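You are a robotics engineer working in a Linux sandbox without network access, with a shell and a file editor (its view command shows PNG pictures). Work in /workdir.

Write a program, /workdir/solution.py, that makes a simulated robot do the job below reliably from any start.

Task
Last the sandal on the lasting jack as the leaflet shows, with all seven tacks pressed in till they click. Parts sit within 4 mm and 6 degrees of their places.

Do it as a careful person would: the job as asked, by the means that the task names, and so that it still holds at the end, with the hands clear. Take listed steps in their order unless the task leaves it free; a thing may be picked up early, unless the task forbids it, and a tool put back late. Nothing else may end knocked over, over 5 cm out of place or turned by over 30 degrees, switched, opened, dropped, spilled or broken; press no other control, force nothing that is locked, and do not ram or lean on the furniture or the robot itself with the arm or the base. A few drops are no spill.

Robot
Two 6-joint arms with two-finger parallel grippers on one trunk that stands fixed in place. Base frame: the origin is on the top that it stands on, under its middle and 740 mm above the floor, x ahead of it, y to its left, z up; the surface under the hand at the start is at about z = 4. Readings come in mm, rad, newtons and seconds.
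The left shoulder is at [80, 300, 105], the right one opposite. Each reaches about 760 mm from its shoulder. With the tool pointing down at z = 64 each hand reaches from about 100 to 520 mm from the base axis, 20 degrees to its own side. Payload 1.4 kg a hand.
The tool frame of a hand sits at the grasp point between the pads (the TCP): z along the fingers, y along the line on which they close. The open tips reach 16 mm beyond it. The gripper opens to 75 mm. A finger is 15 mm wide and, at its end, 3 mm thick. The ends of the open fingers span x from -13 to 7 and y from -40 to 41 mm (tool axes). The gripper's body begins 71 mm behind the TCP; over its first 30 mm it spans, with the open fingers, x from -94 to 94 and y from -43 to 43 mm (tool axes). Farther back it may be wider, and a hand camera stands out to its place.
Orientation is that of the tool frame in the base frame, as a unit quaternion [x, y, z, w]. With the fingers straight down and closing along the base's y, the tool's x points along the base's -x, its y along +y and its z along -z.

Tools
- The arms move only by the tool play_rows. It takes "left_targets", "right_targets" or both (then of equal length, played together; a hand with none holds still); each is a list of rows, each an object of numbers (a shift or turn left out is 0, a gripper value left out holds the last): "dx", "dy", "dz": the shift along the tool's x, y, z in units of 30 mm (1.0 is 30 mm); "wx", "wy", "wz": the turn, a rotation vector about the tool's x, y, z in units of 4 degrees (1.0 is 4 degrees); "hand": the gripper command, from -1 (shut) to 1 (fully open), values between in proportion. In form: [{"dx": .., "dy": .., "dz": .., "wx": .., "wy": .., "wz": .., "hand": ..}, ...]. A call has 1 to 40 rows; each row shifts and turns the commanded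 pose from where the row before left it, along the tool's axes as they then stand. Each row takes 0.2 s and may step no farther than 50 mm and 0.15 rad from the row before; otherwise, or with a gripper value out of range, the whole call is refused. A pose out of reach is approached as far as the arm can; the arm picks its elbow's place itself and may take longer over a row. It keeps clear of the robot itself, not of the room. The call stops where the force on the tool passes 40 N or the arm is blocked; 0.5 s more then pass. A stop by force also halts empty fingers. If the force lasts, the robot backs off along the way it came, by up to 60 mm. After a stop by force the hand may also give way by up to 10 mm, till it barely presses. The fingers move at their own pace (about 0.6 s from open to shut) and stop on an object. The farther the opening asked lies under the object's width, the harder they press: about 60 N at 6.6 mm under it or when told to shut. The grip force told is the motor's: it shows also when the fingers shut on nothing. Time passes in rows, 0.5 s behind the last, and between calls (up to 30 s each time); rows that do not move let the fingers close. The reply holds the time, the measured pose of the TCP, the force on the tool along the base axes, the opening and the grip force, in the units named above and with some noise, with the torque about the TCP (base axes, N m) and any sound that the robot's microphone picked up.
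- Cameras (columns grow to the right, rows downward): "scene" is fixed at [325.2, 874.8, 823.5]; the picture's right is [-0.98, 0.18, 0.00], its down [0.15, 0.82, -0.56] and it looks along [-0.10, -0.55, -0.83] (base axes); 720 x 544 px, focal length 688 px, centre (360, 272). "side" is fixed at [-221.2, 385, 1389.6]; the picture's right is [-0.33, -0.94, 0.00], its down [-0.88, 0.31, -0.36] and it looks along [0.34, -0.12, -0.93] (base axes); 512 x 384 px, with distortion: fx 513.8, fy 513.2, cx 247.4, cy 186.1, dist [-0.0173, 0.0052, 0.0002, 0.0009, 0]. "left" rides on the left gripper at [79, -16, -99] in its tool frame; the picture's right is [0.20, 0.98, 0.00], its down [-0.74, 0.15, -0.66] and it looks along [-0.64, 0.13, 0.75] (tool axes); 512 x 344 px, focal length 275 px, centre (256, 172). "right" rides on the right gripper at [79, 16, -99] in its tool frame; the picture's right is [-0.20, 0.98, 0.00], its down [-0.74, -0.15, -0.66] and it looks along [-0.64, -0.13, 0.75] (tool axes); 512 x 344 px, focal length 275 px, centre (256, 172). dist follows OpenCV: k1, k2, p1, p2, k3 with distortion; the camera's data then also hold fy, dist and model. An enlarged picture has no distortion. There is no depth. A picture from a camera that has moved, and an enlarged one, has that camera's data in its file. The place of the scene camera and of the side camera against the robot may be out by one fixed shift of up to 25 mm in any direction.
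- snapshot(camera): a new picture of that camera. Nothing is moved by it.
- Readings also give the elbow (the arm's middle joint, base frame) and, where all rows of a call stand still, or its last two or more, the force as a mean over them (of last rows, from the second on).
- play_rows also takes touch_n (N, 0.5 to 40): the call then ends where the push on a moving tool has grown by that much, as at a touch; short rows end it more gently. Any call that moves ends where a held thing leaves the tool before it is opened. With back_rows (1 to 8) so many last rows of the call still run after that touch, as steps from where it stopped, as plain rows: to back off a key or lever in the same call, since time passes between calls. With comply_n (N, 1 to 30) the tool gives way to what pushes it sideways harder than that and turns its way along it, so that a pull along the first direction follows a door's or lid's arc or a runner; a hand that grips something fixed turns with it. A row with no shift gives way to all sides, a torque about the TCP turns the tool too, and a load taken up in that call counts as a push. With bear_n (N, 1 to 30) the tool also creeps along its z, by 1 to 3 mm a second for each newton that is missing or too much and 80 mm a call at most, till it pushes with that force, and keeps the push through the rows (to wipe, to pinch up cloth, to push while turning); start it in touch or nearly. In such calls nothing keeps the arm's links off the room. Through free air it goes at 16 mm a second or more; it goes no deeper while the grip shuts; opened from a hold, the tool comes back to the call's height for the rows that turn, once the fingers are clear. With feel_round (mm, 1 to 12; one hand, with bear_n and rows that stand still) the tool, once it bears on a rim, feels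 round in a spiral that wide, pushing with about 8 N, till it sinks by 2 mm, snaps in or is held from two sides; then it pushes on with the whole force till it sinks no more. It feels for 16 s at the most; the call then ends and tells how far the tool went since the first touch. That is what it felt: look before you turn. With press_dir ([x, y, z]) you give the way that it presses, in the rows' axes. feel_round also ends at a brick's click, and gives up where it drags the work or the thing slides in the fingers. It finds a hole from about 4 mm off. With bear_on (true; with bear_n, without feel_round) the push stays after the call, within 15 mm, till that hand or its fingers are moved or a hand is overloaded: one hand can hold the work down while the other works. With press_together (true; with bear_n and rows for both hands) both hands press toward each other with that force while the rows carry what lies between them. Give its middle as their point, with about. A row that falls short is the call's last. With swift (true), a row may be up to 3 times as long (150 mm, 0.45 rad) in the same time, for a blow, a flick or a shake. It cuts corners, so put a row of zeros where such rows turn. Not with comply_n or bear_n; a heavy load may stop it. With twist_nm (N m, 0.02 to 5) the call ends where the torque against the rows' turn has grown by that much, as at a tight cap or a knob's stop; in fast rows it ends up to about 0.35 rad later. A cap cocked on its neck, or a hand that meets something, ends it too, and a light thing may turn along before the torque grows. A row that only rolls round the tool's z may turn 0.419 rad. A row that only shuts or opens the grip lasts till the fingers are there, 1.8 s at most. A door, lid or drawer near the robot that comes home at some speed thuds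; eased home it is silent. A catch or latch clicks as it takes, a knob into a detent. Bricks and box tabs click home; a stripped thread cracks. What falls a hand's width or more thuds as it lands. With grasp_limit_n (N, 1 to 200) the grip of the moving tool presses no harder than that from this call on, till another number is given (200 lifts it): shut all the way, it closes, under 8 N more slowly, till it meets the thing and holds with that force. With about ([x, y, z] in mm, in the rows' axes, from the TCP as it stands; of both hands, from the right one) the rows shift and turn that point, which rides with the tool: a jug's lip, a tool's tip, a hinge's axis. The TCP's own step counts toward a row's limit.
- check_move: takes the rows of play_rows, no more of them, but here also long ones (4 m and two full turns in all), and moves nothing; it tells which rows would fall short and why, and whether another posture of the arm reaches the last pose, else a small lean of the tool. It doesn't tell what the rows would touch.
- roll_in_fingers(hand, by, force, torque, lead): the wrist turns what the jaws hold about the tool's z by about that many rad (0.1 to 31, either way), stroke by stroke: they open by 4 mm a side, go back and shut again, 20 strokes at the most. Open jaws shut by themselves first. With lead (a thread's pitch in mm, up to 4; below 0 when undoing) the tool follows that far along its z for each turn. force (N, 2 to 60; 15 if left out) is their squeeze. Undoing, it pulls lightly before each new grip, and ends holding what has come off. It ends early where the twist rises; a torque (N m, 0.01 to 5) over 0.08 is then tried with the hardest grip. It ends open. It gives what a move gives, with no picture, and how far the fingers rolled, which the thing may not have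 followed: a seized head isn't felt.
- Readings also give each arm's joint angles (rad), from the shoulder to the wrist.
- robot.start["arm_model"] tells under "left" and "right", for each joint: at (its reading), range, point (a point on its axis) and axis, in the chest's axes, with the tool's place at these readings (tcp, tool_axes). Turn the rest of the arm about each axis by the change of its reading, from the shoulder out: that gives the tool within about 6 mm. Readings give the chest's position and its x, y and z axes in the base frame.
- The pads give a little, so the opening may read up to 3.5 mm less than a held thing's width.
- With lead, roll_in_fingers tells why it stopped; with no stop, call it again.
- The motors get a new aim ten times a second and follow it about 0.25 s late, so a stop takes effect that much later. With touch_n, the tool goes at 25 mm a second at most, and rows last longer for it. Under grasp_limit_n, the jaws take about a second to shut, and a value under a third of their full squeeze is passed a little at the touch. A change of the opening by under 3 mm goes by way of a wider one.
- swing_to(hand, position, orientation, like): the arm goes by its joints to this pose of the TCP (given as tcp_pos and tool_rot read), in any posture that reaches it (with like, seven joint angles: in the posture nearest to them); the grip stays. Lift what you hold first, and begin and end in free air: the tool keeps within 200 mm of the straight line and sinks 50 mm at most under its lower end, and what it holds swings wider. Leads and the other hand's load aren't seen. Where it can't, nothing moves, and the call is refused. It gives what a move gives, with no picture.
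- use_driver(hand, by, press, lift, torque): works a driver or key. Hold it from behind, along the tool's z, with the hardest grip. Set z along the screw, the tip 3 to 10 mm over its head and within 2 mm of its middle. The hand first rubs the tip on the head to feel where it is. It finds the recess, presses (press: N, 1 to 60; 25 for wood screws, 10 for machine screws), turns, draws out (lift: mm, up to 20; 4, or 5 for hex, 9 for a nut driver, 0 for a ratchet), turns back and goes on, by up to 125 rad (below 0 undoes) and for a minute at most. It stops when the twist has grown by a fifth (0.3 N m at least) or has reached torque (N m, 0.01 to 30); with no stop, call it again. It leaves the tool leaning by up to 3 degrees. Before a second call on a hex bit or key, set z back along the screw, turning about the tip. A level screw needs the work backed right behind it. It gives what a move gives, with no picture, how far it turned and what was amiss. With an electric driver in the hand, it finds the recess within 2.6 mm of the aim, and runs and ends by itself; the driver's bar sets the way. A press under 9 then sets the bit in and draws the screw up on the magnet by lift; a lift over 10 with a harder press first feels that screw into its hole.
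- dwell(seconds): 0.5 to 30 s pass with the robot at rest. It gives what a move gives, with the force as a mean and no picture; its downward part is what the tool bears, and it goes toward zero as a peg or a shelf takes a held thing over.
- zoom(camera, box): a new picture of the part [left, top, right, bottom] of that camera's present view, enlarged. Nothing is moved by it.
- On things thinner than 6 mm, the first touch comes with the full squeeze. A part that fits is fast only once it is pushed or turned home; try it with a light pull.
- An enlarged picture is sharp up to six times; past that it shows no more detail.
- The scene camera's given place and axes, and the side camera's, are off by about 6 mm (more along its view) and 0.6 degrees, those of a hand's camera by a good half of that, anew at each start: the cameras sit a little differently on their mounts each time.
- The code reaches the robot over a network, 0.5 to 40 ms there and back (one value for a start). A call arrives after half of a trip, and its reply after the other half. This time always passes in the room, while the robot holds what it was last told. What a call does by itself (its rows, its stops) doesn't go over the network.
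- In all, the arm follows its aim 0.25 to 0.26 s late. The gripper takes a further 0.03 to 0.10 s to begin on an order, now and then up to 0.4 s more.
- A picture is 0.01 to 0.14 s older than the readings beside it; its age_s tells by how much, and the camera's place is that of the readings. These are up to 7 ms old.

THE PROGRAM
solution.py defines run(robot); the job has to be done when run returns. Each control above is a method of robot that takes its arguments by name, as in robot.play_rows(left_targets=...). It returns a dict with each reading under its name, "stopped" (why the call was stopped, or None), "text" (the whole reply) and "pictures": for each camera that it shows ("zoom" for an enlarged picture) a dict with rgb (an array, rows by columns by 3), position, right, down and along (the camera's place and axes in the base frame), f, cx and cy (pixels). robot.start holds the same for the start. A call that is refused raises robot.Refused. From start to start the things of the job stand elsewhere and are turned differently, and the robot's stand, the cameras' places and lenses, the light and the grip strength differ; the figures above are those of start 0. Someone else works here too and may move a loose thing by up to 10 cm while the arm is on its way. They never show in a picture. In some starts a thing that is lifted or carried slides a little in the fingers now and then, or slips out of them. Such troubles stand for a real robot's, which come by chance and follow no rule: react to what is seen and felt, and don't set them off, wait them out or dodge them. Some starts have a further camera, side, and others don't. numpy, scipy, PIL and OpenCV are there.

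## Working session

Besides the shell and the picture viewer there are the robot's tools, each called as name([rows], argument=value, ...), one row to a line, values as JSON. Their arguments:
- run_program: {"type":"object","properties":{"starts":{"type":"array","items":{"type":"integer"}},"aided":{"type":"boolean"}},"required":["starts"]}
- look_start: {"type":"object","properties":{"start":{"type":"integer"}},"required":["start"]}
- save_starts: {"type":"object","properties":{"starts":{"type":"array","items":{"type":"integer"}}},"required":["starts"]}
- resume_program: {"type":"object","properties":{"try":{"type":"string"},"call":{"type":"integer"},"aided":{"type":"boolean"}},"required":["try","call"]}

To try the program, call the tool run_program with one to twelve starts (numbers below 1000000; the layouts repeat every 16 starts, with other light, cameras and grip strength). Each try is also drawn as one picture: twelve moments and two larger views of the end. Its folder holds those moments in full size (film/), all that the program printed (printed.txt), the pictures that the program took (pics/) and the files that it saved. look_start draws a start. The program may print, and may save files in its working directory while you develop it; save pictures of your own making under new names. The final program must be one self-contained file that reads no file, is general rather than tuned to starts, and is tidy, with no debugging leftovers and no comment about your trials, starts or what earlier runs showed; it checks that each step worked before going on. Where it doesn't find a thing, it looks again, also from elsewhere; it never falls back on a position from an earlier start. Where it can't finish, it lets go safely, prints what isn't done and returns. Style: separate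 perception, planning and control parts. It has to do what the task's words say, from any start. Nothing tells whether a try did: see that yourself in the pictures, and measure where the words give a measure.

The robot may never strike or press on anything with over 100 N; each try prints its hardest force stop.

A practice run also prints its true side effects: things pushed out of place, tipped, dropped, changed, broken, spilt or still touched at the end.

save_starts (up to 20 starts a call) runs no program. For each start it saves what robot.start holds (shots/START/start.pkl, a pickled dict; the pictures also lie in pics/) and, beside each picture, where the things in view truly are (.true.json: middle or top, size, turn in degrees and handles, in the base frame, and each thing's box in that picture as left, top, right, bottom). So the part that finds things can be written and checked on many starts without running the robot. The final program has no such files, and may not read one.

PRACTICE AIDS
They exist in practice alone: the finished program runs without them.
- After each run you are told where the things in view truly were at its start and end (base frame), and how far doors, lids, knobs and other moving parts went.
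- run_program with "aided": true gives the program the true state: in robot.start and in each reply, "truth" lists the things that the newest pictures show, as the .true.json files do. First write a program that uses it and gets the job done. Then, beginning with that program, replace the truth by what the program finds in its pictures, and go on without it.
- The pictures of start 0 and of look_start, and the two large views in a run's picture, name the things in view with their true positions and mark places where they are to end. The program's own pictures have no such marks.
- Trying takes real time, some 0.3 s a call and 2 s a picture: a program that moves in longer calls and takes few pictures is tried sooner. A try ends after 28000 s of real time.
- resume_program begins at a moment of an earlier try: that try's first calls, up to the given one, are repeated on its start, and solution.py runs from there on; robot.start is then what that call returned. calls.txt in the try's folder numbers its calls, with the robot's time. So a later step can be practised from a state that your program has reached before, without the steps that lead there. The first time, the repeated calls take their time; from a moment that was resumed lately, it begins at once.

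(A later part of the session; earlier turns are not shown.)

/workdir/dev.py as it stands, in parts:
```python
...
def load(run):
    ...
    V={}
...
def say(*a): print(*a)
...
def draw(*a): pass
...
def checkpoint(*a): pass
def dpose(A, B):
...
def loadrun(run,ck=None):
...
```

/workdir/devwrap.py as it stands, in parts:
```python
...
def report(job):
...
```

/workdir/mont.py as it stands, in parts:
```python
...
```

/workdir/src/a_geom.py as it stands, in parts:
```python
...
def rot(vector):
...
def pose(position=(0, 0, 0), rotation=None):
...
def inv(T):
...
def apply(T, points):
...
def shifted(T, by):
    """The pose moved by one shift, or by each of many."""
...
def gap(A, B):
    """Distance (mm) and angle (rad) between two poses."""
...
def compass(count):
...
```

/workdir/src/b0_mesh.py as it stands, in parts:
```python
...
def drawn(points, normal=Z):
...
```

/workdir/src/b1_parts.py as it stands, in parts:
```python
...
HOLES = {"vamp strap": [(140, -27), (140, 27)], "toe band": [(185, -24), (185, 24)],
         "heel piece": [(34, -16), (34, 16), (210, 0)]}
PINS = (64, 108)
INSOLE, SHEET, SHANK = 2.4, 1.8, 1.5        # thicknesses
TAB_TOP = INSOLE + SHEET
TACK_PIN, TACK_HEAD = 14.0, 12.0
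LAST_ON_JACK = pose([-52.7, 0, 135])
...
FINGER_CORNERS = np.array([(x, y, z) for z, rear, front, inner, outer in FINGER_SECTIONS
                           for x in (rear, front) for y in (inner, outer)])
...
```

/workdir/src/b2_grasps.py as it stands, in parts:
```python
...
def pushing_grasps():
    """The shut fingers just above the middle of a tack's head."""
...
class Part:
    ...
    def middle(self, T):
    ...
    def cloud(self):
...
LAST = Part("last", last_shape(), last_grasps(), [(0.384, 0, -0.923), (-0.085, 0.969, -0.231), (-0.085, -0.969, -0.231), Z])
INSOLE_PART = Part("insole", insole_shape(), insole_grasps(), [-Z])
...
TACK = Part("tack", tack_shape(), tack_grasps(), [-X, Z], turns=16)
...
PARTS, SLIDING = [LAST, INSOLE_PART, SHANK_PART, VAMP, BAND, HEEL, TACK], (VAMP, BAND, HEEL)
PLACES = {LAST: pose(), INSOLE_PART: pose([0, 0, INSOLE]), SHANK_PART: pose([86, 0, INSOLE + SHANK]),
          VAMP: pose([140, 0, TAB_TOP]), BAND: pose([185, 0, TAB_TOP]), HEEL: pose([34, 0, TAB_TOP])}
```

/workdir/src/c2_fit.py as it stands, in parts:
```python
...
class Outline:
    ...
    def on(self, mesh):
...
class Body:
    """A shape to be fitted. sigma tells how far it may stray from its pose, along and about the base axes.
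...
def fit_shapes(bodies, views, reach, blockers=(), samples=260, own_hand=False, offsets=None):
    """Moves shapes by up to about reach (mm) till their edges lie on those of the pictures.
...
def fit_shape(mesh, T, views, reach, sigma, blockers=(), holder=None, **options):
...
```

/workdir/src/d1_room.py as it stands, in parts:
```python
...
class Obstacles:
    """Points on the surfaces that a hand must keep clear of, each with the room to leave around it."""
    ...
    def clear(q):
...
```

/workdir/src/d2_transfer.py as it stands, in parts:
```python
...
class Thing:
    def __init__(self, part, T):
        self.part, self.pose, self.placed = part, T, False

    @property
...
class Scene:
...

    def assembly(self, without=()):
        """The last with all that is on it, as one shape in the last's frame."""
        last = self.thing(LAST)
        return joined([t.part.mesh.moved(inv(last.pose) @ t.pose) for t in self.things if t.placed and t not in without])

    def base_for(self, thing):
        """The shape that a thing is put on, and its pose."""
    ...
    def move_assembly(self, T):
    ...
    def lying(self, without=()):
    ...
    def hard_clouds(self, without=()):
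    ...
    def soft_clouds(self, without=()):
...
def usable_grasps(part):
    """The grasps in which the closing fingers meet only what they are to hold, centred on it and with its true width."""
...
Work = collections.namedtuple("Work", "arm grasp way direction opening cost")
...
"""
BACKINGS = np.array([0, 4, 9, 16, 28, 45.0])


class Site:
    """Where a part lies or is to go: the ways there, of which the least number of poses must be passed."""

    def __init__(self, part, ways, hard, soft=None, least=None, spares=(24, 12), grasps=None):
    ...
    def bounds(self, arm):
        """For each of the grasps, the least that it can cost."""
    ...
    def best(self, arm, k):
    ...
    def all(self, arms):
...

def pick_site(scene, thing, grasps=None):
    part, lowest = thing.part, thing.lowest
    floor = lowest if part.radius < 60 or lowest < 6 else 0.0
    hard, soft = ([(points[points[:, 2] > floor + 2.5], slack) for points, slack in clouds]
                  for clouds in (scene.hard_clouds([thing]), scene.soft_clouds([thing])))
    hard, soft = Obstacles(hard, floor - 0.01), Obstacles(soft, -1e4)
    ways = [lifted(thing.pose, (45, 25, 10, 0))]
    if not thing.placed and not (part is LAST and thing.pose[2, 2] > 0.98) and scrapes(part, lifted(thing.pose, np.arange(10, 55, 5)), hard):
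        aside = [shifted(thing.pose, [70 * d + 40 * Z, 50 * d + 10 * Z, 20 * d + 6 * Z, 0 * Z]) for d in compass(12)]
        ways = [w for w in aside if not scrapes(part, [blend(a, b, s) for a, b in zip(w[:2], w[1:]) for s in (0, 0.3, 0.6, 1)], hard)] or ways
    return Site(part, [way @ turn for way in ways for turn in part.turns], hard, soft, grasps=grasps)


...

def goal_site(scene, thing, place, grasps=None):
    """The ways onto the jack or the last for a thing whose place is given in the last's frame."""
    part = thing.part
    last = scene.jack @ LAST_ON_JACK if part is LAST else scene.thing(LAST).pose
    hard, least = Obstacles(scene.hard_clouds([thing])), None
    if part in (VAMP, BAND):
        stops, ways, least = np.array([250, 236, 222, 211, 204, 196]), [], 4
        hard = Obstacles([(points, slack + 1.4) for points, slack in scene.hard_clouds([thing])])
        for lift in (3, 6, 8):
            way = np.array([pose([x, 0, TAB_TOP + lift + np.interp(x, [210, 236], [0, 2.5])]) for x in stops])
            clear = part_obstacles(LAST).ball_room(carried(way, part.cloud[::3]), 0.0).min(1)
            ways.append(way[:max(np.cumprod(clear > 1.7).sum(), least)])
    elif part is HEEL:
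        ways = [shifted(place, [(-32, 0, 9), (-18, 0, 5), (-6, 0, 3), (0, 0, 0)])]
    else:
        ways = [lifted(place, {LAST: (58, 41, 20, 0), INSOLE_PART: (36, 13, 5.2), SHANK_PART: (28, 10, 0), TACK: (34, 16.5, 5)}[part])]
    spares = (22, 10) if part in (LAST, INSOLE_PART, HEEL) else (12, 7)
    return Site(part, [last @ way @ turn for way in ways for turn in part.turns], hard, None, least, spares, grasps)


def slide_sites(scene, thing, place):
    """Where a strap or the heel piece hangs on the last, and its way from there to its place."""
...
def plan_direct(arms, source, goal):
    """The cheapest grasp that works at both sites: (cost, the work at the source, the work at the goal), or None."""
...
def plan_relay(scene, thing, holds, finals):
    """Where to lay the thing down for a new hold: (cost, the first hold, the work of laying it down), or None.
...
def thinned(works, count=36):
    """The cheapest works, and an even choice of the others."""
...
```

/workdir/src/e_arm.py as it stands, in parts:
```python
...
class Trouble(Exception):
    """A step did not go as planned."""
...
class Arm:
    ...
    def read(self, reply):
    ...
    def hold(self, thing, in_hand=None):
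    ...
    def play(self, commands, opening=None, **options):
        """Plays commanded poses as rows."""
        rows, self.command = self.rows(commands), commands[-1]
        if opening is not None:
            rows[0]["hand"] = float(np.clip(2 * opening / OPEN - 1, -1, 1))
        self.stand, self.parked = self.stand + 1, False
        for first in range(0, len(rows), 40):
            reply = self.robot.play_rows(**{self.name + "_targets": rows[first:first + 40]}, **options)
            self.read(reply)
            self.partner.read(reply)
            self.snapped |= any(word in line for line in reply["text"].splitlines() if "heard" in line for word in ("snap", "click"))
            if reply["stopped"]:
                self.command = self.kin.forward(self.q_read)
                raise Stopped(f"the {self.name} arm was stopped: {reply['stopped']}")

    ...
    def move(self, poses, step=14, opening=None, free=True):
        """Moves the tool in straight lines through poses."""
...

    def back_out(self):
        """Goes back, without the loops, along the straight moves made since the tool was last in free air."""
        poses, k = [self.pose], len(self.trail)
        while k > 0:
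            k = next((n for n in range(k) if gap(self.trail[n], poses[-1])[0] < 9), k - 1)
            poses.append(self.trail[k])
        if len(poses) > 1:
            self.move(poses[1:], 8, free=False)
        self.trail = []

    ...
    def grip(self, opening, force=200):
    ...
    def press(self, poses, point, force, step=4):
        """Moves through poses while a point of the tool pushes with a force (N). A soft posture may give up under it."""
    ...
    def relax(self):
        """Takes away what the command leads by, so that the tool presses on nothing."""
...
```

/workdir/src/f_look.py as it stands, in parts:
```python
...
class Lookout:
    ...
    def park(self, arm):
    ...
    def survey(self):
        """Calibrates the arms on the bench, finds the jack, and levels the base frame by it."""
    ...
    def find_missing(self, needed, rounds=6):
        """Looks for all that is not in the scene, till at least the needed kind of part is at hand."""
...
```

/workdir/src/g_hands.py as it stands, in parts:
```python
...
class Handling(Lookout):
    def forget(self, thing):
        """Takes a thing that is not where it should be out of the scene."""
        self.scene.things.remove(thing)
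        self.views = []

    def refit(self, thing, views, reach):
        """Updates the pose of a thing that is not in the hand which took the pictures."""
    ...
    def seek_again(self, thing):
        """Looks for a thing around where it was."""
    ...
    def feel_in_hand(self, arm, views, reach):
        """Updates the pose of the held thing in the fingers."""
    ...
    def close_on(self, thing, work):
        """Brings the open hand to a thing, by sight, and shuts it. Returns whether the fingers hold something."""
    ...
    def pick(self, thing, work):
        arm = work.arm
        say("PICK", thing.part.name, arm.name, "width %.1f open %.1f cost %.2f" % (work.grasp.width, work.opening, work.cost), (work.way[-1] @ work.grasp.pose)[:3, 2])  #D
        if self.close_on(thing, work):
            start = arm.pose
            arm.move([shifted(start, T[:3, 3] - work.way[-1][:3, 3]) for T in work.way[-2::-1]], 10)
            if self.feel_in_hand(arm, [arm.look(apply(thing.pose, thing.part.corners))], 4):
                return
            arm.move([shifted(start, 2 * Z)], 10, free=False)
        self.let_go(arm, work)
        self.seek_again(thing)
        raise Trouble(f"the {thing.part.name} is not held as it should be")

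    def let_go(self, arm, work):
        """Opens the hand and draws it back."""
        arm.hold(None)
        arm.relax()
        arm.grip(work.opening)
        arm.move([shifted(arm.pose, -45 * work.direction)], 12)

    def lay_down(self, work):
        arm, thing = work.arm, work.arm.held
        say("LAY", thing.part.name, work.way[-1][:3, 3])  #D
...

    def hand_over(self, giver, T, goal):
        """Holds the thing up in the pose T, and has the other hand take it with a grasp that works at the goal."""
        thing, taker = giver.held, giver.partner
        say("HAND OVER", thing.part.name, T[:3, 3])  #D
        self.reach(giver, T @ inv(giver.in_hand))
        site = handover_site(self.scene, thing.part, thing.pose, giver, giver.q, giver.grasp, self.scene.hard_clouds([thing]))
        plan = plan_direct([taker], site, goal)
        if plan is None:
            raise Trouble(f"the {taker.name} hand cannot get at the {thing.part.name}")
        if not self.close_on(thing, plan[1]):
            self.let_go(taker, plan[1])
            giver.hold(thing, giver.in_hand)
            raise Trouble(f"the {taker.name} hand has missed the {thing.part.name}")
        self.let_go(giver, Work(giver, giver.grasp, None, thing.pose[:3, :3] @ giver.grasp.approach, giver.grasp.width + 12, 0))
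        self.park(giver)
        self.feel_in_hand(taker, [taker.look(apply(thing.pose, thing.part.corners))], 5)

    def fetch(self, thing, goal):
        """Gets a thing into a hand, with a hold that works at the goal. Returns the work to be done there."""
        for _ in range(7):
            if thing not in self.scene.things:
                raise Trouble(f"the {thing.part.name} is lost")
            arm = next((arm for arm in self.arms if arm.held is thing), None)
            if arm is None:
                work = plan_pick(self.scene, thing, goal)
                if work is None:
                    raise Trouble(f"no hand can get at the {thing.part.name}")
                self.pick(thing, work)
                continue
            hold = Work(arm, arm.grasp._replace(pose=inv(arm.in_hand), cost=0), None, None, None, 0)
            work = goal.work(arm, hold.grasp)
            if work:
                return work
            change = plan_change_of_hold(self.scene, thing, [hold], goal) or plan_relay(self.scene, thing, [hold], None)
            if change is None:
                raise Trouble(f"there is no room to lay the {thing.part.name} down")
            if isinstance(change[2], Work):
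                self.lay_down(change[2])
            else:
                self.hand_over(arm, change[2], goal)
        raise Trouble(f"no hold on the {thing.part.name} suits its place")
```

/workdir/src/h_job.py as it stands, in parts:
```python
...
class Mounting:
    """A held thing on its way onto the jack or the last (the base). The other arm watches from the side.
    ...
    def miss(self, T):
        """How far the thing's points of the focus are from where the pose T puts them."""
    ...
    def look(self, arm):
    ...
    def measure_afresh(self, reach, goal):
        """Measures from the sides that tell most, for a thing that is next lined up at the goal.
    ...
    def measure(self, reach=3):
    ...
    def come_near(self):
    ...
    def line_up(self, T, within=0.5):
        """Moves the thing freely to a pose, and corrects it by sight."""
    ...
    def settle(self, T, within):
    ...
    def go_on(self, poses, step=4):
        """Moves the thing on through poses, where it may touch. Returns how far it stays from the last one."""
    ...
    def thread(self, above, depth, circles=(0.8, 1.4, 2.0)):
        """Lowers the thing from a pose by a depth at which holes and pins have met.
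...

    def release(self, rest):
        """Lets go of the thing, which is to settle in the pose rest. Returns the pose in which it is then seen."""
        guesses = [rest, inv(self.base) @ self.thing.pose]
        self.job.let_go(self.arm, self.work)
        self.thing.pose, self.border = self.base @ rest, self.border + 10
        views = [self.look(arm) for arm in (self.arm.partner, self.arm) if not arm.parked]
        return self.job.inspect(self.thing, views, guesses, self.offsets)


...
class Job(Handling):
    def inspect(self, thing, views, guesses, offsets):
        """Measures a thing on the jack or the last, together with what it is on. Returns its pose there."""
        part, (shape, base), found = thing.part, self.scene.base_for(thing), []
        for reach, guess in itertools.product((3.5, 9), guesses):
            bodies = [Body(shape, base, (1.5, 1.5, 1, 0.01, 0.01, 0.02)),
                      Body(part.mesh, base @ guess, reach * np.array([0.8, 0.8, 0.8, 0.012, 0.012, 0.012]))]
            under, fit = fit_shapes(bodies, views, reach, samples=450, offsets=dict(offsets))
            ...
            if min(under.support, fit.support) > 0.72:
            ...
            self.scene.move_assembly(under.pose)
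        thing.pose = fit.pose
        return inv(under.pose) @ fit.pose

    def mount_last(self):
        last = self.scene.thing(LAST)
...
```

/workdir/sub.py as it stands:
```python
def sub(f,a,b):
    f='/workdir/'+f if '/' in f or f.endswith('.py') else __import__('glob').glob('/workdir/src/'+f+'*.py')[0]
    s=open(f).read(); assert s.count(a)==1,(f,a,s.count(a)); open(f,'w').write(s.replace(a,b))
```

View /workdir/start0/pics/000_scene.png

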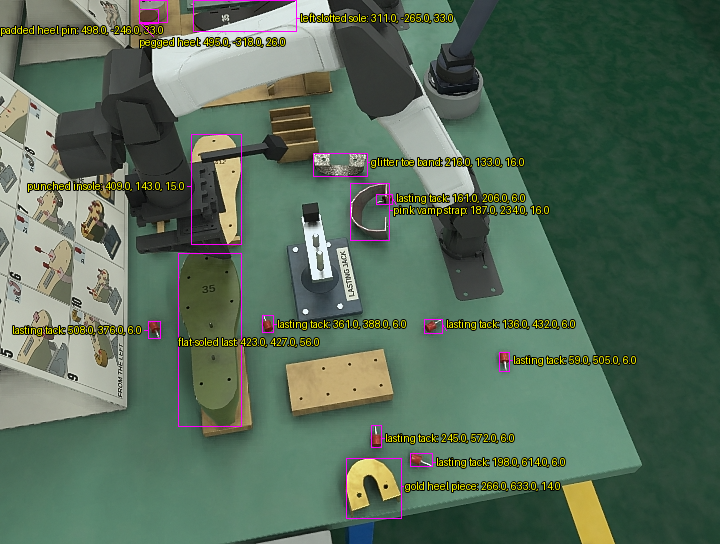

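```bash
cd /workdir && python - <<'E'
from sub import sub
import re
s=open('src/h_job.py').read()
a=s.index("    def release(self, rest):")
s=s[:a]+'''    def press_in(self, entry):
        """Presses the held tack into its hole, starting a little aside by the entry, with more force while it sinks.

        Where the tip is held up, the tack is lifted, measured and tried again a little farther aside.
        """
        arm, above, seat = self.arm, self.way[1], shifted(self.way[-1], -5 * Z)
        for aside in entry + np.r_[[0 * Z, 0 * Z], 1.3 * compass(4)]:
            self.line_up(shifted(above, aside), 0.4)
            self.go_on([shifted(seat, aside + 11 * Z)])
            arm.snapped = False
            for force, highest in ((4, 99), (6.5, 8.5), (9.5, 6), (13, 6), (17, 6)):
                below = shifted(seat, aside * (force < 5) + (self.miss(seat)[0, 2] - 3) * Z)
                arm.press([self.tool(below)], arm.in_hand[:3, 3], -force * Z)
                say("  pressed", force, self.miss(seat).round(1), arm.force, arm.snapped)  #D
                if arm.snapped:
                    return
                if self.miss(seat)[0, 2] > highest:
                    break
            else:
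                return
            arm.relax()
        raise Trouble("the tack does not go in")

    def release(self, rest):
        """Lets go of the thing, which is to settle in the pose rest. Returns the pose in which it is then seen."""
        guesses = [rest, inv(self.base) @ self.thing.pose]
        self.job.let_go(self.arm, self.work)
        self.thing.pose, self.border = self.base @ rest, self.border + 10
        seen = self.inspect(self.thing, guesses)
        if seen is None:
            self.job.seek_again(self.thing)
            raise Trouble(f"the {self.thing.part.name} has not stayed where it was put")
        return seen

    def inspect(self, thing, guesses):
        """Measures a thing on the jack or the last, together with what it is on. Returns its pose there, or None."""
        part, (shape, base), found = thing.part, self.scene.base_for(thing), []
        views = [self.look(arm) for arm in (self.arm.partner, self.arm) if not arm.parked]
        for reach, guess in itertools.product((3.5, 9), guesses):
            bodies = [Body(shape, base, (1.5, 1.5, 1, 0.01, 0.01, 0.02)),
                      Body(part.mesh, base @ guess, reach * np.array([0.8, 0.8, 0.8, 0.012, 0.012, 0.012]))]
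            under, fit = fit_shapes(bodies, views, reach, samples=450, offsets=dict(self.offsets))
            say("  inspected %.2f %.2f | %.2f %.2f" % (under.support, under.seen, fit.support, fit.seen), dpose(under.pose, fit.pose))  #D
            found.append((under.support + fit.support - 0.03 * len(found), under, fit))
            if min(under.support, fit.support) > 0.72:
                break
        _, under, fit = max(found, key=lambda fit: fit[0])
        for view in views:  #D
            draw("i", view, [(shape, under.drawn[view]), (part.mesh, fit.drawn[view])])  #D
        if fit.support < 0.45:
            return None
        if part is not LAST:
            self.scene.move_assembly(under.pose)
        thing.pose = fit.pose
        return inv(under.pose) @ fit.pose


# ======================================================================
# The job
# ======================================================================

def laid_flat(T, z):
    return pose([T[0, 3], T[1, 3], z], rot(Z * math.atan2(T[1, 0], T[0, 0])))


def misfit(T, place, points):
    """By how much the pose T has these points off their places, at the most: sideways and in height."""
    off = apply(T @ inv(place), points) - points
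    return np.linalg.norm(off[:, :2], axis=1).max(), np.abs(off[:, 2]).max()


def tab_holes(part):
    return np.array([(x, y, TAB_TOP) for x, y in HOLES[part.name] if y])


def tack_place(hole):
    return pose([*hole, TAB_TOP if hole[1] else INSOLE])


class Job(Handling):
    MOST_TRIES = 9

    def __init__(self, robot):
        super().__init__(robot)
        self.clicked, self.tries = [], collections.Counter()

    def mount_last(self, last):
        self.clear_the_way()
        work = self.fetch(last, goal_site(self.scene, last, pose()))
        checkpoint(self, "last held")  #D
        mounting = Mounting(self, work, None, [(-19.5, 0, 61), (19.5, 0, 61)], 75)
        mounting.come_near()
        mounting.thread(mounting.way[1], 10, ())
        for z in (17, 6, 0):
            mounting.go_on([shifted(LAST_ON_JACK, z * Z)])
        seen = mounting.release(LAST_ON_JACK)
        sideways, height = misfit(seen, LAST_ON_JACK, apply(LAST_ON_JACK, [(30, 0, -40), (110, 20, 0), (110, -20, 0)]))
        say("  verdict", sideways, height)  #D
        last.placed = sideways < 4.5 and height < 3.5

    def mount_sheet(self, thing):
        place, pins = PLACES[thing.part], np.array([(x, 0, 8) for x in PINS])
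        work = self.fetch(thing, goal_site(self.scene, thing, place))
        checkpoint(self, thing.part.name + " held")  #D
        mounting = Mounting(self, work, None, pins, 60 if thing.part is INSOLE_PART else 35)
        mounting.come_near()
        mounting.thread(mounting.way[1], 8)
        rest = laid_flat(mounting.way[-1], place[2, 3])
        sideways, height = misfit(mounting.release(rest), rest, pins)
        say("  verdict", sideways, height)  #D
        if sideways < 2.5 and height < 2.5:
            thing.pose, thing.placed = self.scene.thing(LAST).pose @ place, True

    def hang(self, thing):
        """Slides a strap or the heel piece onto the last, as far as the hold allows."""
        place = PLACES[thing.part]
        work = self.fetch(thing, goal_site(self.scene, thing, place))
        checkpoint(self, thing.part.name + " held")  #D
        mounting = Mounting(self, work, place, tab_holes(thing.part), 45)
        say("  way", mounting.way[:, :3, 3].round(1).tolist())  #D
        mounting.come_near()
        mounting.line_up(mounting.way[1], 0.7)
        mounting.go_on(mounting.way[2:], 6)
        mounting.measure()
        if gap(mounting.way[-1], place)[0] < 1:
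            mounting.along = Z
            mounting.line_up(shifted(place, 1.0 * Z))
        mounting.release(laid_flat(inv(mounting.base) @ thing.pose, TAB_TOP))

    def slide_home(self, thing):
        """Takes a strap or the heel piece where it hangs on the last, and slides it to its place."""
        place = PLACES[thing.part]
        plan = plan_direct(self.arms, *slide_sites(self.scene, thing, place))
        if plan is None:
            raise Trouble(f"no hand can slide the {thing.part.name} home")
        _, take, work = plan
        try:
            if not self.close_on(thing, take):
                raise Trouble(f"the {thing.part.name} is not held as it should be")
            mounting = Mounting(self, work, place, tab_holes(thing.part), 45)
            mounting.measure_afresh(5, place)
            for T in mounting.way[:-1]:
                mounting.go_on([shifted(T, 1.3 * Z)], 6)
            mounting.along = Z
            mounting.line_up(shifted(place, 1.0 * Z))
        except Trouble:
            if take.arm.held:
                self.let_go(take.arm, take)
            raise
        mounting.release(laid_flat(inv(mounting.base) @ thing.pose, TAB_TOP))

    def mount_piece(self, thing):
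        """One stage in bringing a strap or the heel piece to its place. The more tries it has had, the less it must be true."""
        last, place, holes = self.scene.thing(LAST), PLACES[thing.part], tab_holes(thing.part)
        seen = inv(last.pose) @ thing.pose
        if thing in self.scene.lying() and seen[2, 2] > 0.95 and (np.abs(seen[:3, 3] - place[:3, 3]) < [85, 10, 8]).all():
            self.slide_home(thing)
        else:
            self.hang(thing)
        seen = inv(last.pose) @ thing.pose
        sideways, height = misfit(seen, place, holes)
        say("  verdict", sideways, height)  #D
        if sideways < min(0.6 + 0.4 * self.tries[thing.part, None], 3.0) and height < 2.5:
            thing.pose, thing.placed = last.pose @ laid_flat(seen, TAB_TOP), True

    def choose_tack(self, goal):
        """The tack in a hand, or else the one that is best got to the goal."""
        tacks = self.scene.loose(TACK)
        held = [arm.held for arm in self.arms if arm.held in tacks]
        plans = [] if held else [plan_direct(self.arms, pick_site(self.scene, tack), goal) for tack in tacks]
        say("  tack costs", [plan and round(plan[0], 1) for plan in plans])  #D
        return held[0] if held else tacks[np.argmin([(plan[0] if plan else 20) + 3 * len(t.missed) for plan, t in zip(plans, tacks)])]

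    def set_tack(self, part, hole):
        """Presses a tack into one of the holes that go with a part."""
        last, piece, place = self.scene.thing(LAST), self.scene.thing(part), tack_place(hole)
        goal = goal_site(self.scene, self.scene.loose(TACK)[0], place)
        tack = self.choose_tack(goal)
        work = self.fetch(tack, goal)
        checkpoint(self, "tack held")  #D
        mounting = Mounting(self, work, None, [apply(place, -TACK_PIN * Z)], 34)
        off = apply(inv(last.pose) @ piece.pose @ inv(PLACES[part]), place[:3, 3]) - place[:3, 3]
        mounting.come_near()
        mounting.press_in(0.35 * off * [1, 1, 0] * bool(hole[1]))
        if work.arm.snapped:
            self.clicked.append(hole)
            tack.placed = True
            try:
                self.let_go(work.arm, work)
            finally:
                tack.pose = last.pose @ place
        else:
            seen = mounting.release(shifted(mounting.way[-1], -2 * Z))
            tack.placed = np.linalg.norm(seen[:2, 3] - hole) < 3 and seen[2, 2] > 0.97
        if work.arm.snapped and any(other[1] and other not in self.clicked for other in HOLES[part.name]):
            mounting.focus, mounting.border = tab_holes(part), 35
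            mounting.inspect(piece, [inv(last.pose) @ piece.pose])
            piece.pose = last.pose @ laid_flat(inv(last.pose) @ piece.pose, TAB_TOP)

    def push_home(self, tack, hole):
        """Presses on a tack that stands in its hole with the shut fingertips."""
        work = next(iter(push_site(self.scene, tack).all(self.arms)), None)
        if work is None:
            raise Trouble("no hand can press on the tack")
        arm, tool = work.arm, work.way[-1] @ work.grasp.pose
        self.reach(arm, shifted(tool, -30 * work.direction), 0)
        shape, base = self.scene.assembly(), self.scene.thing(LAST).pose
        fit = fit_shape(shape, base, [arm.look(tack.middle[None], 45)], 6, (4, 4, 2, 0.01, 0.01, 0.02))
        if fit.support < 0.45:
            raise Trouble("the last is not where it was")
        self.scene.move_assembly(fit.pose)
        tool, point = fit.pose @ inv(base) @ tool, apply(inv(work.grasp.pose), (TACK_HEAD + 3) * Z)
        arm.move([tool], 8)
        arm.settle(tool, point, 0.8)
        arm.snapped = False
        for force in (4, 9, 15, 22):
            arm.press([shifted(tool, (arm.pose[2, 3] - tool[2, 3] - 5) * Z)], point, -force * Z)
            say("  pushed", force, (arm.pose[:3, 3] - tool[:3, 3]).round(1), arm.force, arm.snapped)  #D
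            if arm.snapped:
                self.clicked.append(hole)
                tack.pose = fit.pose @ tack_place(hole)
                break
        arm.back_out()

    def clear_the_way(self):
        """Sets aside what lies where the mounted last would keep the hands from it."""
        for thing in self.scene.lying():
            if thing.part is not LAST and under_the_work(self.scene, thing):
                self.set_aside(thing)

    def steps_left(self):
        """The leaflet's steps that are not done: a part, and the hole if a tack is to go through it."""
        placed = [thing.part for thing in self.scene.things if thing.placed]
        return [(part, hole) for part in PLACES for hole in [None] * (part not in placed) + HOLES.get(part.name, [])
                if hole not in self.clicked]

    def do_step(self, part, hole):
        say("STEP", part.name, hole, self.tries[part, hole])  #D
        needed = TACK if hole else part
        for arm in self.arms:
            if arm.held and arm.held.part is not needed:
                self.set_aside(arm.held)
        standing = hole and self.scene.tack_at(hole)
        if standing:
            self.push_home(standing, hole)
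        elif not self.scene.loose(needed):
            self.find_missing(needed)
            report(self)  #D
        elif hole:
            self.set_tack(part, hole)
        else:
            mount = self.mount_last if part is LAST else self.mount_piece if part in SLIDING else self.mount_sheet
            mount(self.scene.thing(part))

    def do(self):
        """Works through the steps. After a setback the hands are put in order, and the step is tried again."""
        setbacks = 0
        while steps := self.steps_left():
            self.tries[steps[0]] += 1
            try:
                if setbacks:
                    self.recover(afresh=setbacks > 1)
                self.do_step(*steps[0])
                setbacks = 0
            except Trouble as trouble:
                say("TROUBLE", trouble)  #D
                setbacks += 1
                if self.tries[steps[0]] >= self.MOST_TRIES:
                    raise
            checkpoint(self, "after step")  #D
            if self.tries[steps[0]] > self.MOST_TRIES and steps[0] in self.steps_left():
                raise Trouble(f"the {steps[0][0].name} does not come to its place")

    def withdraw(self):
        """Lays down what the hands still hold, and takes them clear."""
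        with contextlib.suppress(Trouble):
            self.recover(afresh=True)
        for arm in self.arms + self.arms:
            if not arm.parked:
                with contextlib.suppress(Trouble):
                    self.park(arm)


def run(robot):
    job = Job(robot)
    try:
        job.survey()
        job.do()
    except Trouble as trouble:
        left = [f"the tack at {hole} mm" if hole else f"the {part.name}" for part, hole in job.steps_left()]
        print(f"Stopped, as {trouble}. Not in place: {', '.join(left)}.")
    job.withdraw()
'''
open('src/h_job.py','w').write(s)

sub('g_','''        self.scene.things.remove(thing)
        self.views = []

    def refit''','''        self.scene.things.remove(thing)
        self.views = []

    def refit''')
sub('g_','''            thing.pose = fit.pose
        else:
            self.scene.things.remove(thing)
''','''            thing.pose = fit.pose
        else:
            self.scene.things.remove(thing)
''')
s=open('src/g_hands.py').read()
s=s.replace('''    def forget(self, thing):
        """Takes a thing that is not where it should be out of the scene."""
        self.scene.things.remove(thing)
        self.views = []

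''','')
s=s.replace('''            if self.feel_in_hand(arm, [arm.look(apply(thing.pose, thing.part.corners))], 4):
                return
            arm.move([shifted(start, 2 * Z)], 10, free=False)
        self.let_go(arm, work)
''','''            arm.trail = []
            if self.feel_in_hand(arm, [arm.look(apply(thing.pose, thing.part.corners))], 4):
                return
            arm.move([shifted(start, 2 * Z)], 10, free=False)
        thing.missed.append(work.grasp)
        self.let_go(arm, work)
''')
s=s.replace('''        arm.hold(None)
        arm.relax()
        arm.grip(work.opening)
        arm.move([shifted(arm.pose, -45 * work.direction)], 12)
''','''        arm.hold(None)
        with contextlib.suppress(Stopped):
            arm.relax()
        arm.grip(work.opening)
        arm.trail = [shifted(arm.pose, -45 * work.direction)]
        arm.back_out(12)
''')
s=s.replace('''    def hand_over(self''','''    def set_aside(self, thing):
        """Lays a thing down on a free part of the bench."""
        say("SET ASIDE", thing.part.name)  #D
        if thing in self.scene.lying():
            holds = thinned(pick_site(self.scene, thing).all(self.arms))
            plan = holds and plan_relay(self.scene, thing, holds, None)
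            if not plan:
                return
            self.pick(thing, plan[1])
        arm = next(arm for arm in self.arms if arm.held is thing)
        plan = plan_relay(self.scene, thing, [present_hold(arm)], None)
        if plan is None:
            raise Trouble(f"there is no room to lay the {thing.part.name} down")
        self.lay_down(plan[2])

    def recover(self, afresh):
        """Draws the hands back into free air and checks what they hold. To start afresh, they lay it down."""
        for arm in self.arms:
            arm.back_out()
        for arm in self.arms:
            thing = arm.held
            if thing and arm.opening < arm.grasp.width - 7:
                say("LOST", thing.part.name)  #D
                arm.hold(None)
                self.scene.things.remove(thing)
                self.views = []
            elif thing and (not self.feel_in_hand(arm, [arm.look(apply(thing.pose, thing.part.corners), 15)], 8) or afresh):
                self.set_aside(thing)

    def hand_over(self''')
s=s.replace('''            if arm is None:
                work = plan_pick''','''            if arm is None:
                for rider in self.scene.riders(thing):
                    self.set_aside(rider)
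                work = plan_pick''')
s=s.replace('''            hold = Work(arm, arm.grasp._replace(pose=inv(arm.in_hand), cost=0), None, None, None, 0)
''','''            hold = present_hold(arm)
''')
open('src/g_hands.py','w').write(s)

sub('e_','def back_out(self):','def back_out(self, step=8):')
sub('e_','self.move(poses[1:], 8, free=False)','self.move(poses[1:], step, free=False)')
sub('e_','''            self.snapped |= any(word in line for line in reply["text"].splitlines() if "heard" in line for word in ("snap", "click"))
''','''            self.snapped |= any(word in line for line in reply["text"].splitlines() if "heard" in line for word in ("snap", "click"))
''')
sub('d2_','self.part, self.pose, self.placed = part, T, False','self.part, self.pose, self.placed = part, T, False\n        self.missed = []    # the grasps that have failed on it')
sub('d2_','''    def assembly(self''','''    def loose(self, part):
        return [t for t in self.things if t.part is part and not t.placed]

    def tack_at(self, hole):
        to_last = inv(self.thing(LAST).pose)
        return next((t for t in self.things if t.part is TACK and t.placed and np.linalg.norm((to_last @ t.pose)[:2, 3] - hole) < 5), None)

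    def riders(self, thing):
        """The smaller things that lie on a thing."""
        def under(other):
            points = other.cloud[::3]
            away, nearest = cKDTree(thing.cloud).query(points, distance_upper_bound=5)
            near = np.isfinite(away)
            return near.any() and np.mean(points[near, 2] - thing.cloud[nearest[near], 2]) > 0.3 and other.middle[2] > thing.lowest + 3

        return [t for t in self.lying([thing]) if not t.placed and t.part.radius < thing.part.radius and under(t)]

    def assembly(self''')
sub('d2_','''BACKINGS = np.array([0, 4, 9, 16, 28, 45.0])
''','''BACKINGS = np.array([0, 4, 9, 16, 28, 45.0])


def present_hold(arm):
    return Work(arm, arm.grasp._replace(pose=inv(arm.in_hand), cost=0), None, None, None, 0)
''')
sub('d2_','def pick_site(scene, thing, grasps=None):','def pick_site(scene, thing):')
sub('d2_','''    return Site(part, [way @ turn for way in ways for turn in part.turns], hard, soft, grasps=grasps)
''','''    grasps = [g._replace(cost=g.cost + 1.5 * sum(np.less(gap(g.pose, bad.pose), (8, 0.4)).all() for bad in thing.missed))
              for g in usable_grasps(part)]
    return Site(part, [way @ turn for way in ways for turn in part.turns], hard, soft, grasps=grasps)


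def push_site(scene, tack):
    return Site(TACK, [[tack.pose @ turn] for turn in TACK.turns], Obstacles(scene.hard_clouds([tack])), None, 1, (0,), pushing_grasps())


def under_the_work(scene, thing):
    """Whether the sandal on the jack would touch a thing that lies near, or keep the hands from it."""
    if np.linalg.norm(thing.middle - apply(scene.jack @ LAST_ON_JACK, LAST.centre)) > 200 + thing.part.radius:
        return False
    later = copy.copy(scene)
    later.things = [t for t in scene.things if t.part is not LAST]
    for part, place in PLACES.items():
        later.things.append(Thing(part, scene.jack @ LAST_ON_JACK @ place))
        later.things[-1].placed = True
    return plan_direct(scene.arms, pick_site(later, thing), Site(thing.part, [shifted(thing.pose, [60 * Z])], Obstacles([]))) is None
''')
sub('d2_','def goal_site(scene, thing, place, grasps=None):','def goal_site(scene, thing, place):')
sub('d2_','hard, None, least, spares, grasps)\n\n\ndef slide','hard, None, least, spares)\n\n\ndef slide')
E
sed -n 1,18p src/a_geom.py; sed -n 27,60p src/d1_room.py; sed -n 22,24p src/b1_parts.py; cat dev.py | head -80
```

```text
import collections
import contextlib
import functools
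import itertools
import math

import cv2
import numpy as np
from scipy import ndimage
from scipy.optimize import least_squares
from scipy.sparse.csgraph import dijkstra
from scipy.spatial import ConvexHull, cKDTree
from scipy.spatial.transform import Rotation

# ======================================================================
# Geometry: poses are 4x4 matrices, lengths are mm
# ======================================================================

class Obstacles:
    """Points on the surfaces that a hand must keep clear of, each with the room to leave around it."""

    def __init__(self, clouds, floor=0.0):
        clouds = list(clouds) + [(np.full((1, 3), 1e4), 0)]
        self.points = np.concatenate([points for points, _ in clouds]).astype(np.float32)
        self.slack = np.concatenate([np.full(len(points), slack) for points, slack in clouds] + [[0.0]])
        self.most_slack = max(slack for _, slack in clouds)
        self.tree, self.floor = cKDTree(self.points, balanced_tree=False, compact_nodes=False), floor

    def ball_room(self, centres, radii):
        distance, index = self.tree.query(centres, distance_upper_bound=np.max(radii) + AMPLE + self.most_slack, eps=0.03)
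        return np.minimum(np.minimum(distance - self.slack[index], centres[..., 2] - self.floor) - radii, AMPLE)

    def finger_room(self, tool, opening):
        points = (self.points - tool[:3, 3].astype(np.float32)) @ tool[:3, :3].astype(np.float32)
        x, off, z = points[:, 0], np.abs(points[:, 1]) - opening / 2, points[:, 2]
        near = np.flatnonzero((np.abs(z + 30) < 68) & (np.abs(off - 14) < 38) & (np.abs(x + 40) < 72))
        if not len(near):
            return AMPLE
        x, off, z = x[near], off[near], z[near]
        rear, front, inner, outer = (np.interp(-z, -FINGER_SECTIONS[:, 0], FINGER_SECTIONS[:, k]) for k in (1, 2, 3, 4))
        beyond = np.maximum.reduce([z - FINGERTIP, -76 - z, 0.76 * (rear - x), x - front, inner - off, off - outer])
        return min((beyond - self.slack[near] - 0.015 * np.maximum(FINGERTIP - z, 0)).min(), AMPLE)

    def hand_room(self, tools, opening, balls):
        """The room (mm) around a hand at each of these tool poses."""
        room = np.minimum(self.ball_room(carried(tools, balls[:, :3]), balls[:, 3] + 3).min(1),
                          tip_height(tools, opening) - self.floor)
        near = self.ball_room(carried(tools, FINGER_BALLS[:, :3]), FINGER_BALLS[:, 3] + opening / 2).min(1) < 14
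        for n in np.flatnonzero(near):
            room[n] = min(room[n], self.finger_room(tools[n], opening))
        return room

HOLES = {"vamp strap": [(140, -27), (140, 27)], "toe band": [(185, -24), (185, 24)],
         "heel piece": [(34, -16), (34, 16), (210, 0)]}
PINS = (64, 108)
import pickle,sys,time,os
import numpy as np
from mont import mont
import glob
_src=''.join(open(f).read() for f in sorted(glob.glob('/workdir/src/*.py'))); open('/tmp/all_%d.py'%os.getuid(),'w').write(_src); exec(compile(_src,'/tmp/all_%d.py'%os.getuid(),'exec'))
np.set_printoptions(suppress=True,precision=2,linewidth=170)
def load(run):
    D=pickle.load(open(f'/workdir/runs/{run}/log.pkl','rb')); M=pickle.load(open('/workdir/exp/masks.pkl','rb'))
    C={h:Calibration(Kinematics(D['model'][h],np.array([0,0,105.])),M[h+'C']) for h in('left','right')}
    for h in C: C[h].values=D['cal'][h]
    V={}
    for l in D['log']:
        v=View(l['pic'],C[l['arm']],l['head'],l['opening'],stand=tuple(l['q'])); v.arm=l['arm']; v.other=l.get('other'); V.setdefault(l['tag'],[]).append(v)
    return V,C
def ortho(v,T,xr,yr,sc=4,step=10,gamma=0.7):
    """plane z=0 of frame T; x to the right, y up"""
    xs=np.arange(xr[0],xr[1],1/sc); ys=np.arange(yr[1],yr[0],-1/sc)
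    G=np.stack(list(np.meshgrid(xs,ys))+[np.zeros((len(ys),len(xs)))],-1)
    p=v.project(apply(T,G)).astype(np.float32)
    im=cv2.remap(v.rgb,p[...,0],p[...,1],cv2.INTER_CUBIC); im=(255*(im/255.)**gamma).astype(np.uint8)
    o=im.copy()
    for x in range(int(np.ceil(xr[0]/step))*step,int(xr[1])+1,step):
        u=int(round((x-xr[0])*sc)); cv2.line(o,(u,0),(u,len(ys)),(255,255,0) if x==0 else (255,255,255),1)
        if x%(2*step)==0: cv2.putText(im,str(x),(u+1,len(ys)-3),0,0.35,(255,255,0),1); cv2.putText(o,str(x),(u+1,len(ys)-3),0,0.35,(255,255,0),1)
    for y in range(int(np.ceil(yr[0]/step))*step,int(yr[1])+1,step):
        u=int(round((yr[1]-y)*sc)); cv2.line(o,(0,u),(len(xs),u),(255,255,0) if y==0 else (255,255,255),1)
        if y%(2*step)==0: cv2.putText(im,str(y),(1,u-2),0,0.35,(255,255,0),1); cv2.putText(o,str(y),(1,u-2),0,0.35,(255,255,0),1)
    return cv2.addWeighted(im,0.7,o,0.3,0)
def plane(o,x,y): return pose(o,np.column_stack([x,y,np.cross(x,y)]))

def overlay(v,items,up=1,gamma=0.8,crop=None):
    im=(255*(v.rgb/255.)**gamma).astype(np.uint8)
    if up!=1: im=cv2.resize(im,None,fx=up,fy=up,interpolation=cv2.INTER_CUBIC)
    cols=[(255,0,255),(0,255,255),(255,255,0),(255,128,0),(0,0,255),(255,255,255)]; P=[]
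    for k,(m,T) in enumerate(items):
        o=Outline(m,T,v,spacing=4/up)
        for p in np.round((o.pixels+0.5)*up-0.5).astype(int): im[p[1],p[0]]=cols[k%6]; im[min(p[1]+1,len(im)-1),p[0]]=cols[k%6]; P.append(p)
    return im
def tri(views,pix):
    return nearest_point(np.array([v.pose[:3,3] for v in views]),np.array([v.rays(p) for v,p in zip(views,pix)]))
def shapefit(build,P,scenes,levels=(4,3,2,1.3,0.9,0.6,0.45),psig=3.0,sig=None,posesig=(5,5,5,.1,.1,.1),keep=None,slip=(0.5,0.1),reg=None,verbose=True,spacing=4,minpx=2.0):
    """scenes: list of [T, views, (builder override)]; P dict of params (arrays ok). returns P, poses, slips"""
    keys=list(P); shp={k:np.shape(P[k]) for k in keys}
    x=np.concatenate([np.ravel(P[k]).astype(float) for k in keys]); x0=x.copy()
    ps=np.concatenate([np.full(np.size(P[k]),1.0)*np.ravel((sig or {}).get(k,psig)) for k in keys])
    def un(x):
        o={};i=0
        for k in keys:
            n=int(np.prod(shp[k])); o[k]=x[i:i+n].reshape(shp[k]) if shp[k] else x[i]; i+=n
        return o
    Ts=[s[0].copy() for s in scenes]; T0=[t.copy() for t in Ts]
    VV=[(si,v) for si,s in enumerate(scenes) for v in s[1]]
    st=list(dict.fromkeys((si,v.stand) for si,v in VV)); slips=np.zeros((len(st),6))
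    n=len(x); N=n+6*len(Ts)+6*len(st)
    for level in levels:
        found=[]; xs=x.copy(); memo={}
        for si,v in VV:
            ar=getattr(v,'args',())
            if ar not in memo: m0=build(un(x),*ar); memo[ar]=m0,np.array([(build(un(x+0.01*np.eye(n)[i]),*ar).points-m0.points)/0.01 for i in range(n)])
            m0,D=memo[ar]
            k=st.index((si,v.stand)); T=Ts[si]@twist(slips[k])
            o=Outline(m0,T,v,scenes[si][2] if len(scenes[si])>2 else (),spacing=spacing)
            if keep:
                kk=keep(o,v)
                for a in('ends','share','rim','pixels','normals','depth','points'): setattr(o,a,getattr(o,a)[kk])
            if len(o.points)<5: continue
            px=max(level*v.f/np.median(o.depth),minpx)
            found.append((si,v,k,o,px,D[:,o.ends[:,0]]*(1-o.share)+D[:,o.ends[:,1]]*o.share)+o.profiles(v,px*1.3))
        for narrow in (.55,.45,.38,.32):
            H=np.zeros((N,N)); g=np.zeros(N); good=cnt=0; ms=[]
            for si,v,k,o,px,Dp,where,strength in found:
                tc=inv(v.pose)@Ts[si]@twist(slips[k]); pts=o.points+np.einsum('i,ipk->pk',x-xs,Dp); c=apply(tc,pts); flat=c[:,:2]/c[:,2:]
                moved=((v.f*flat+v.centre-o.pixels)*o.normals).sum(1)
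                miss,w,best=pull_to_edges(where,strength,moved,narrow*px)
                push=v.f/c[:,2:]*np.c_[o.normals,-(o.normals*flat).sum(1)]@tc[:3,:3]
                J=np.zeros((len(c),N)); J[:,:n]=np.einsum('pk,ipk->pi',push,Dp); J6=np.c_[push,np.cross(pts,push)]
                J[:,n+6*si:n+6*si+6]=J6; j=n+6*len(Ts)+6*k; J[:,j:j+6]=J6
                ms+=list((miss*c[:,2]/v.f)[w>0.6]); w=w/(narrow*px*1.5)**2; H+=(J.T*w)@J; g+=(J.T*w)@miss; good+=np.minimum(best*2,1).sum(); cnt+=len(c)
            pw=np.r_[1/ps**2,np.tile(1/np.array(posesig)**2,len(Ts)),np.tile(1/np.array([slip[0]+.3]*3+[slip[1]*DEG]*3)**2,len(st))]
            pr=np.r_[x-x0,np.concatenate([np.r_[(inv(a)@b)[:3,3],rotvec(inv(a)@b)] for a,b in zip(T0,Ts)]),slips.ravel()]
```

```bash
cd /workdir && sed -n '/^class Fake/,$p' dev.py | cut -c1-230; ls sv/2 sv/2/ck; cat lg ov
```

```text
class Fake:
    class Refused(Exception): pass
    def __init__(s,n):
        s.start=pickle.load(open(f'/workdir/shots/{n}/start.pkl','rb')); s.r=dict(s.start); s.calls=0; s.rows=0
        s.T={h:pose(s.start[h+'_tcp_pos'],Rotation.from_quat(s.start[h+'_tool_rot']).as_matrix()) for h in('left','right')}
        s.M={h:inv(s.T[h])@told_pose(s.start['pictures'][h]) for h in s.T}
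    def play_rows(s,**kw):
        s.calls+=1
        for h in s.T:
            for r in kw.get(h+'_targets',[]):
                v=np.array([r[k] for k in("dx","dy","dz","wx","wy","wz")])*([30]*3+[4*DEG]*3); s.rows+=1
                assert np.linalg.norm(v[:3])<50 and np.linalg.norm(v[3:])<0.15,v
                s.T[h]=s.T[h]@twist(v)
                if 'hand' in r: s.r[h+'_opening']=(r['hand']+1)*37.5
            s.r[h+'_tcp_pos']=s.T[h][:3,3]; s.r[h+'_tool_rot']=Rotation.from_matrix(s.T[h][:3,:3]).as_quat()
        s.r['stopped']=None; s.r['text']=''
        return s.r
    def snapshot(s,camera):
        s.calls+=1; C=s.T[camera]@s.M[camera]
        return dict(pictures={camera:dict(s.start['pictures'][camera],position=C[:3,3],right=C[:3,0],down=C[:3,1],along=C[:3,2])})
    def zoom(s,camera,box): return dict(pictures={'zoom':s.snapshot(camera)['pictures'][camera]})
def loadrun(run,ck=None):
    d=f'/workdir/sv/{run}' if isinstance(run,int) else f'/workdir/runs/{run}'
    S=pickle.load(open(f'{d}/ck/{ck}.pkl' if ck else sorted(glob.glob(d+'/ck/*.pkl'))[-1],'rb'))
    class R: start={}
    g=dict(globals()); g['_STATE']={}
    w=open('/workdir/devwrap.py').read(); exec(w[w.index('def restore'):w.index('def run(')],g)
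    job=g['restore'](R(),S); A={a.name:a for a in job.arms}; V=[]
    with open(d+'/views.pkl','rb') as f:
        while True:
            try: r=pickle.load(f)
            except EOFError: break
            T=r['told']; pic=dict(f=r['f'],cx=r['centre'][0]+.5,cy=r['centre'][1]+.5,rgb=cv2.imdecode(np.frombuffer(r['png'],np.uint8),1),position=T[:3,3],right=T[:3,0],down=T[:3,1],along=T[:3,2])
            ld=r['load'] and (next(p for p in PARTS if p.name==r['load'][0]).mesh,r['load'][1])
            b=r.get('beside'); b=b and Hand(b[0],r.get('bstand') or (b[0],r['call']),b[1],b[2],b[3] and (next(p for p in PARTS if p.name==b[3][0]).mesh,b[3][1]))
            v=View(pic,A[r['arm']].calibration,r['heading'],Hand(r['arm'],r['stand'],np.eye(4),r['opening'],ld),b); v.call=r['call']; v.truth=r['truth']; V.append(v)
    return job,V
def sheet(ims,cols,path='/tmp/a.png',sc=1):
    h=max(i.shape[0] for i in ims); w=max(i.shape[1] for i in ims); rows=-(-len(ims)//cols); o=np.zeros((rows*h,cols*w,3),np.uint8)
    for k,i in enumerate(ims): o[k//cols*h:k//cols*h+i.shape[0],k%cols*w:k%cols*w+i.shape[1]]=i
    if sc!=1: o=cv2.resize(o,None,fx=sc,fy=sc,interpolation=cv2.INTER_AREA if sc<1 else cv2.INTER_CUBIC)
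    cv2.imwrite(path,o[...,::-1])
sv/2:
ck
fit.pkl
found.pkl
log.txt
truth.pkl
views.pkl

sv/2/ck:
0036.pkl
#!/bin/bash
d=$(ls -d /workdir/runs/${1:-[0-9]}* | tail -1); echo $d
cat $d/log.txt | sed 's/ cpu *[0-9]*|/|/; s/  */ /g; s/\[ /[/g; s/ \]/]/g; s/\.0\([] ,]\)/\1/g; s/\.\([] ]\)/\1/g' | cut -c1-${W:-200} | grep -v "^ File\|^ [a-z~^]\|${X:-settle\|found \|blind\|touch }" | tail -n ${2:-50}
#!/usr/bin/env python
import sys,glob,cv2,numpy as np
d=sorted(glob.glob('/workdir/runs/%s*'%(sys.argv[1] if sys.argv[1]!='-' else '[0-9]')))[-1]
if '_start' not in sys.argv[1] or True:
    ex=[x for x in glob.glob('/workdir/runs/'+sys.argv[1])]; d=ex[0] if ex else d
fs=[f for p in sys.argv[2:] for f in sorted(glob.glob(d+'/o/'+(p.zfill(4) if p.isdigit() else p)+'*'))][-9:]
print([f.split('/')[-1][:-4] for f in fs])
ims=[cv2.putText(cv2.imread(f),f.split('/')[-1][:-4],(3,14),0,0.5,(0,255,255),1) for f in fs]
cols=min(len(ims),3 if len(ims)!=4 else 2); h,w=ims[0].shape[:2]; o=np.zeros((-(-len(ims)//cols)*h,cols*w,3),np.uint8)
for k,i in enumerate(ims): o[k//cols*h:k//cols*h+h,k%cols*w:k%cols*w+w]=i
if cols==3 and len(ims)>3: o=cv2.resize(o,None,fx=.85,fy=.85,interpolation=cv2.INTER_AREA)
cv2.imwrite('/tmp/a.png',o)
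```

```bash
cd /workdir && python - <<'E'
from sub import sub
sub('a_','import contextlib\n','import contextlib\nimport copy\n')
sub('d2_','''    return plan_direct(scene.arms, pick_site(later, thing), Site(thing.part, [shifted(thing.pose, [60 * Z])], Obstacles([]))) is None
''','''    site = pick_site(later, thing)
    works = (site.best(arm, k) for arm in scene.arms for k in np.argsort(site.bounds(arm)) if np.isfinite(site.bounds(arm)[k]))
    return not any(work and work.cost < 3 for work in works)
''')
sub('d2_','''    return Site(part, [last @ way @ turn for way in ways for turn in part.turns], hard, None, least, spares)''','''    soft = Obstacles(scene.soft_clouds([thing]), -1e4)
    return Site(part, [last @ way @ turn for way in ways for turn in part.turns], hard, soft, least, spares)''')
E
cat > devscene.py <<'E'
from dev import *
import dev
dev.say=dev.checkpoint=dev.draw=dev.report=lambda *a,**k:None
def scene_of(n):
    job,V=loadrun(n)
    F=pickle.load(open(f'/workdir/sv/{n}/found.pkl','rb'))
    return job,V,F
E
python - <<'E'
from devscene import *
job,V,F=scene_of(3); print(type(F), str(F)[:400]); print(len(job.scene.things))
for g in TACK.grasps[::2]: print(np.round(g.pose[:3,2],2), round(apply(g.pose,FINGER_CORNERS+np.sign(FINGER_CORNERS[:,1:2])*6*Y)[:,2].min(),1), round(g.cost,2))
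E
```

```text
<class 'list'> [('last', array([[ -0.19,   0.24,   0.95, 570.38],
       [ -0.98,  -0.13,  -0.16, 238.33],
       [  0.09,  -0.96,   0.26,  26.41],
       [  0.  ,   0.  ,   0.  ,   1.  ]])), ('insole', array([[ -0.02,   0.99,  -0.13, 417.64],
       [ -1.  ,  -0.01,   0.01, -29.86],
       [  0.01,   0.13,   0.99,  13.94],
       [  0.  ,   0.  ,   0.  ,   1.  ]])), ('heel piece', array([[  0.35,   0.94,  -0.02
0
[-0.64  0.   -0.77] -2.7 0.01
[-0.74  0.   -0.67] -17.8 0.21
[-0.83  0.   -0.56] -32.4 0.44
[-0.94  0.   -0.34] -55.8 0.89
[-1.  0.  0.] -85.5 1.6
[-0.94  0.    0.34] -109.3 0.89
[-0.83  0.    0.56] -117.6 0.44
[-0.74  0.    0.67] -119.0 0.21
[-0.64  0.    0.77] -118.0 0.01
[-0.71  0.    0.71] -125.6 0.9
[0. 0. 1.] -82.5 0.5
[0.71 0.   0.71] -66.2 0.9
```

```bash
cd /workdir && cat >> devscene.py <<'E'
def scene_of(n):
    job,V=loadrun(n)
    for name,T in pickle.load(open(f'/workdir/sv/{n}/found.pkl','rb')): job.scene.things.append(Thing(next(p for p in PARTS if p.name==name),T))
    for a in job.arms: a.parked=True
    return job
E
timeout 570 python - <<'E'
from devscene import *
for n in range(16):
    job=scene_of(n); s=job.scene; t0=time.process_time()
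    U=[(t.part.name,apply(inv(s.jack),t.middle).round().tolist()) for t in s.things if t.part is not LAST and under_the_work(s,t)]
    R=[(t.part.name,[r.part.name for r in s.riders(t)]) for t in s.things if s.riders(t)]
    print(n,len(s.things),U,R,round(time.process_time()-t0,1),flush=True)
E
```

```text
Traceback (most recent call last):
  File "<stdin>", line 4, in <module>
  File "/tmp/all_1000.py", line 1780, in under_the_work
    if np.linalg.norm(thing.middle - apply(scene.jack @ LAST_ON_JACK, LAST.centre)) > 200 + thing.part.radius:
                                           ~~~~~~~~~~~^~~~~~~~~~~~~~
ValueError: matmul: Input operand 0 does not have enough dimensions (has 0, gufunc core with signature (n?,k),(k,m?)->(n?,m?) requires 1)
```

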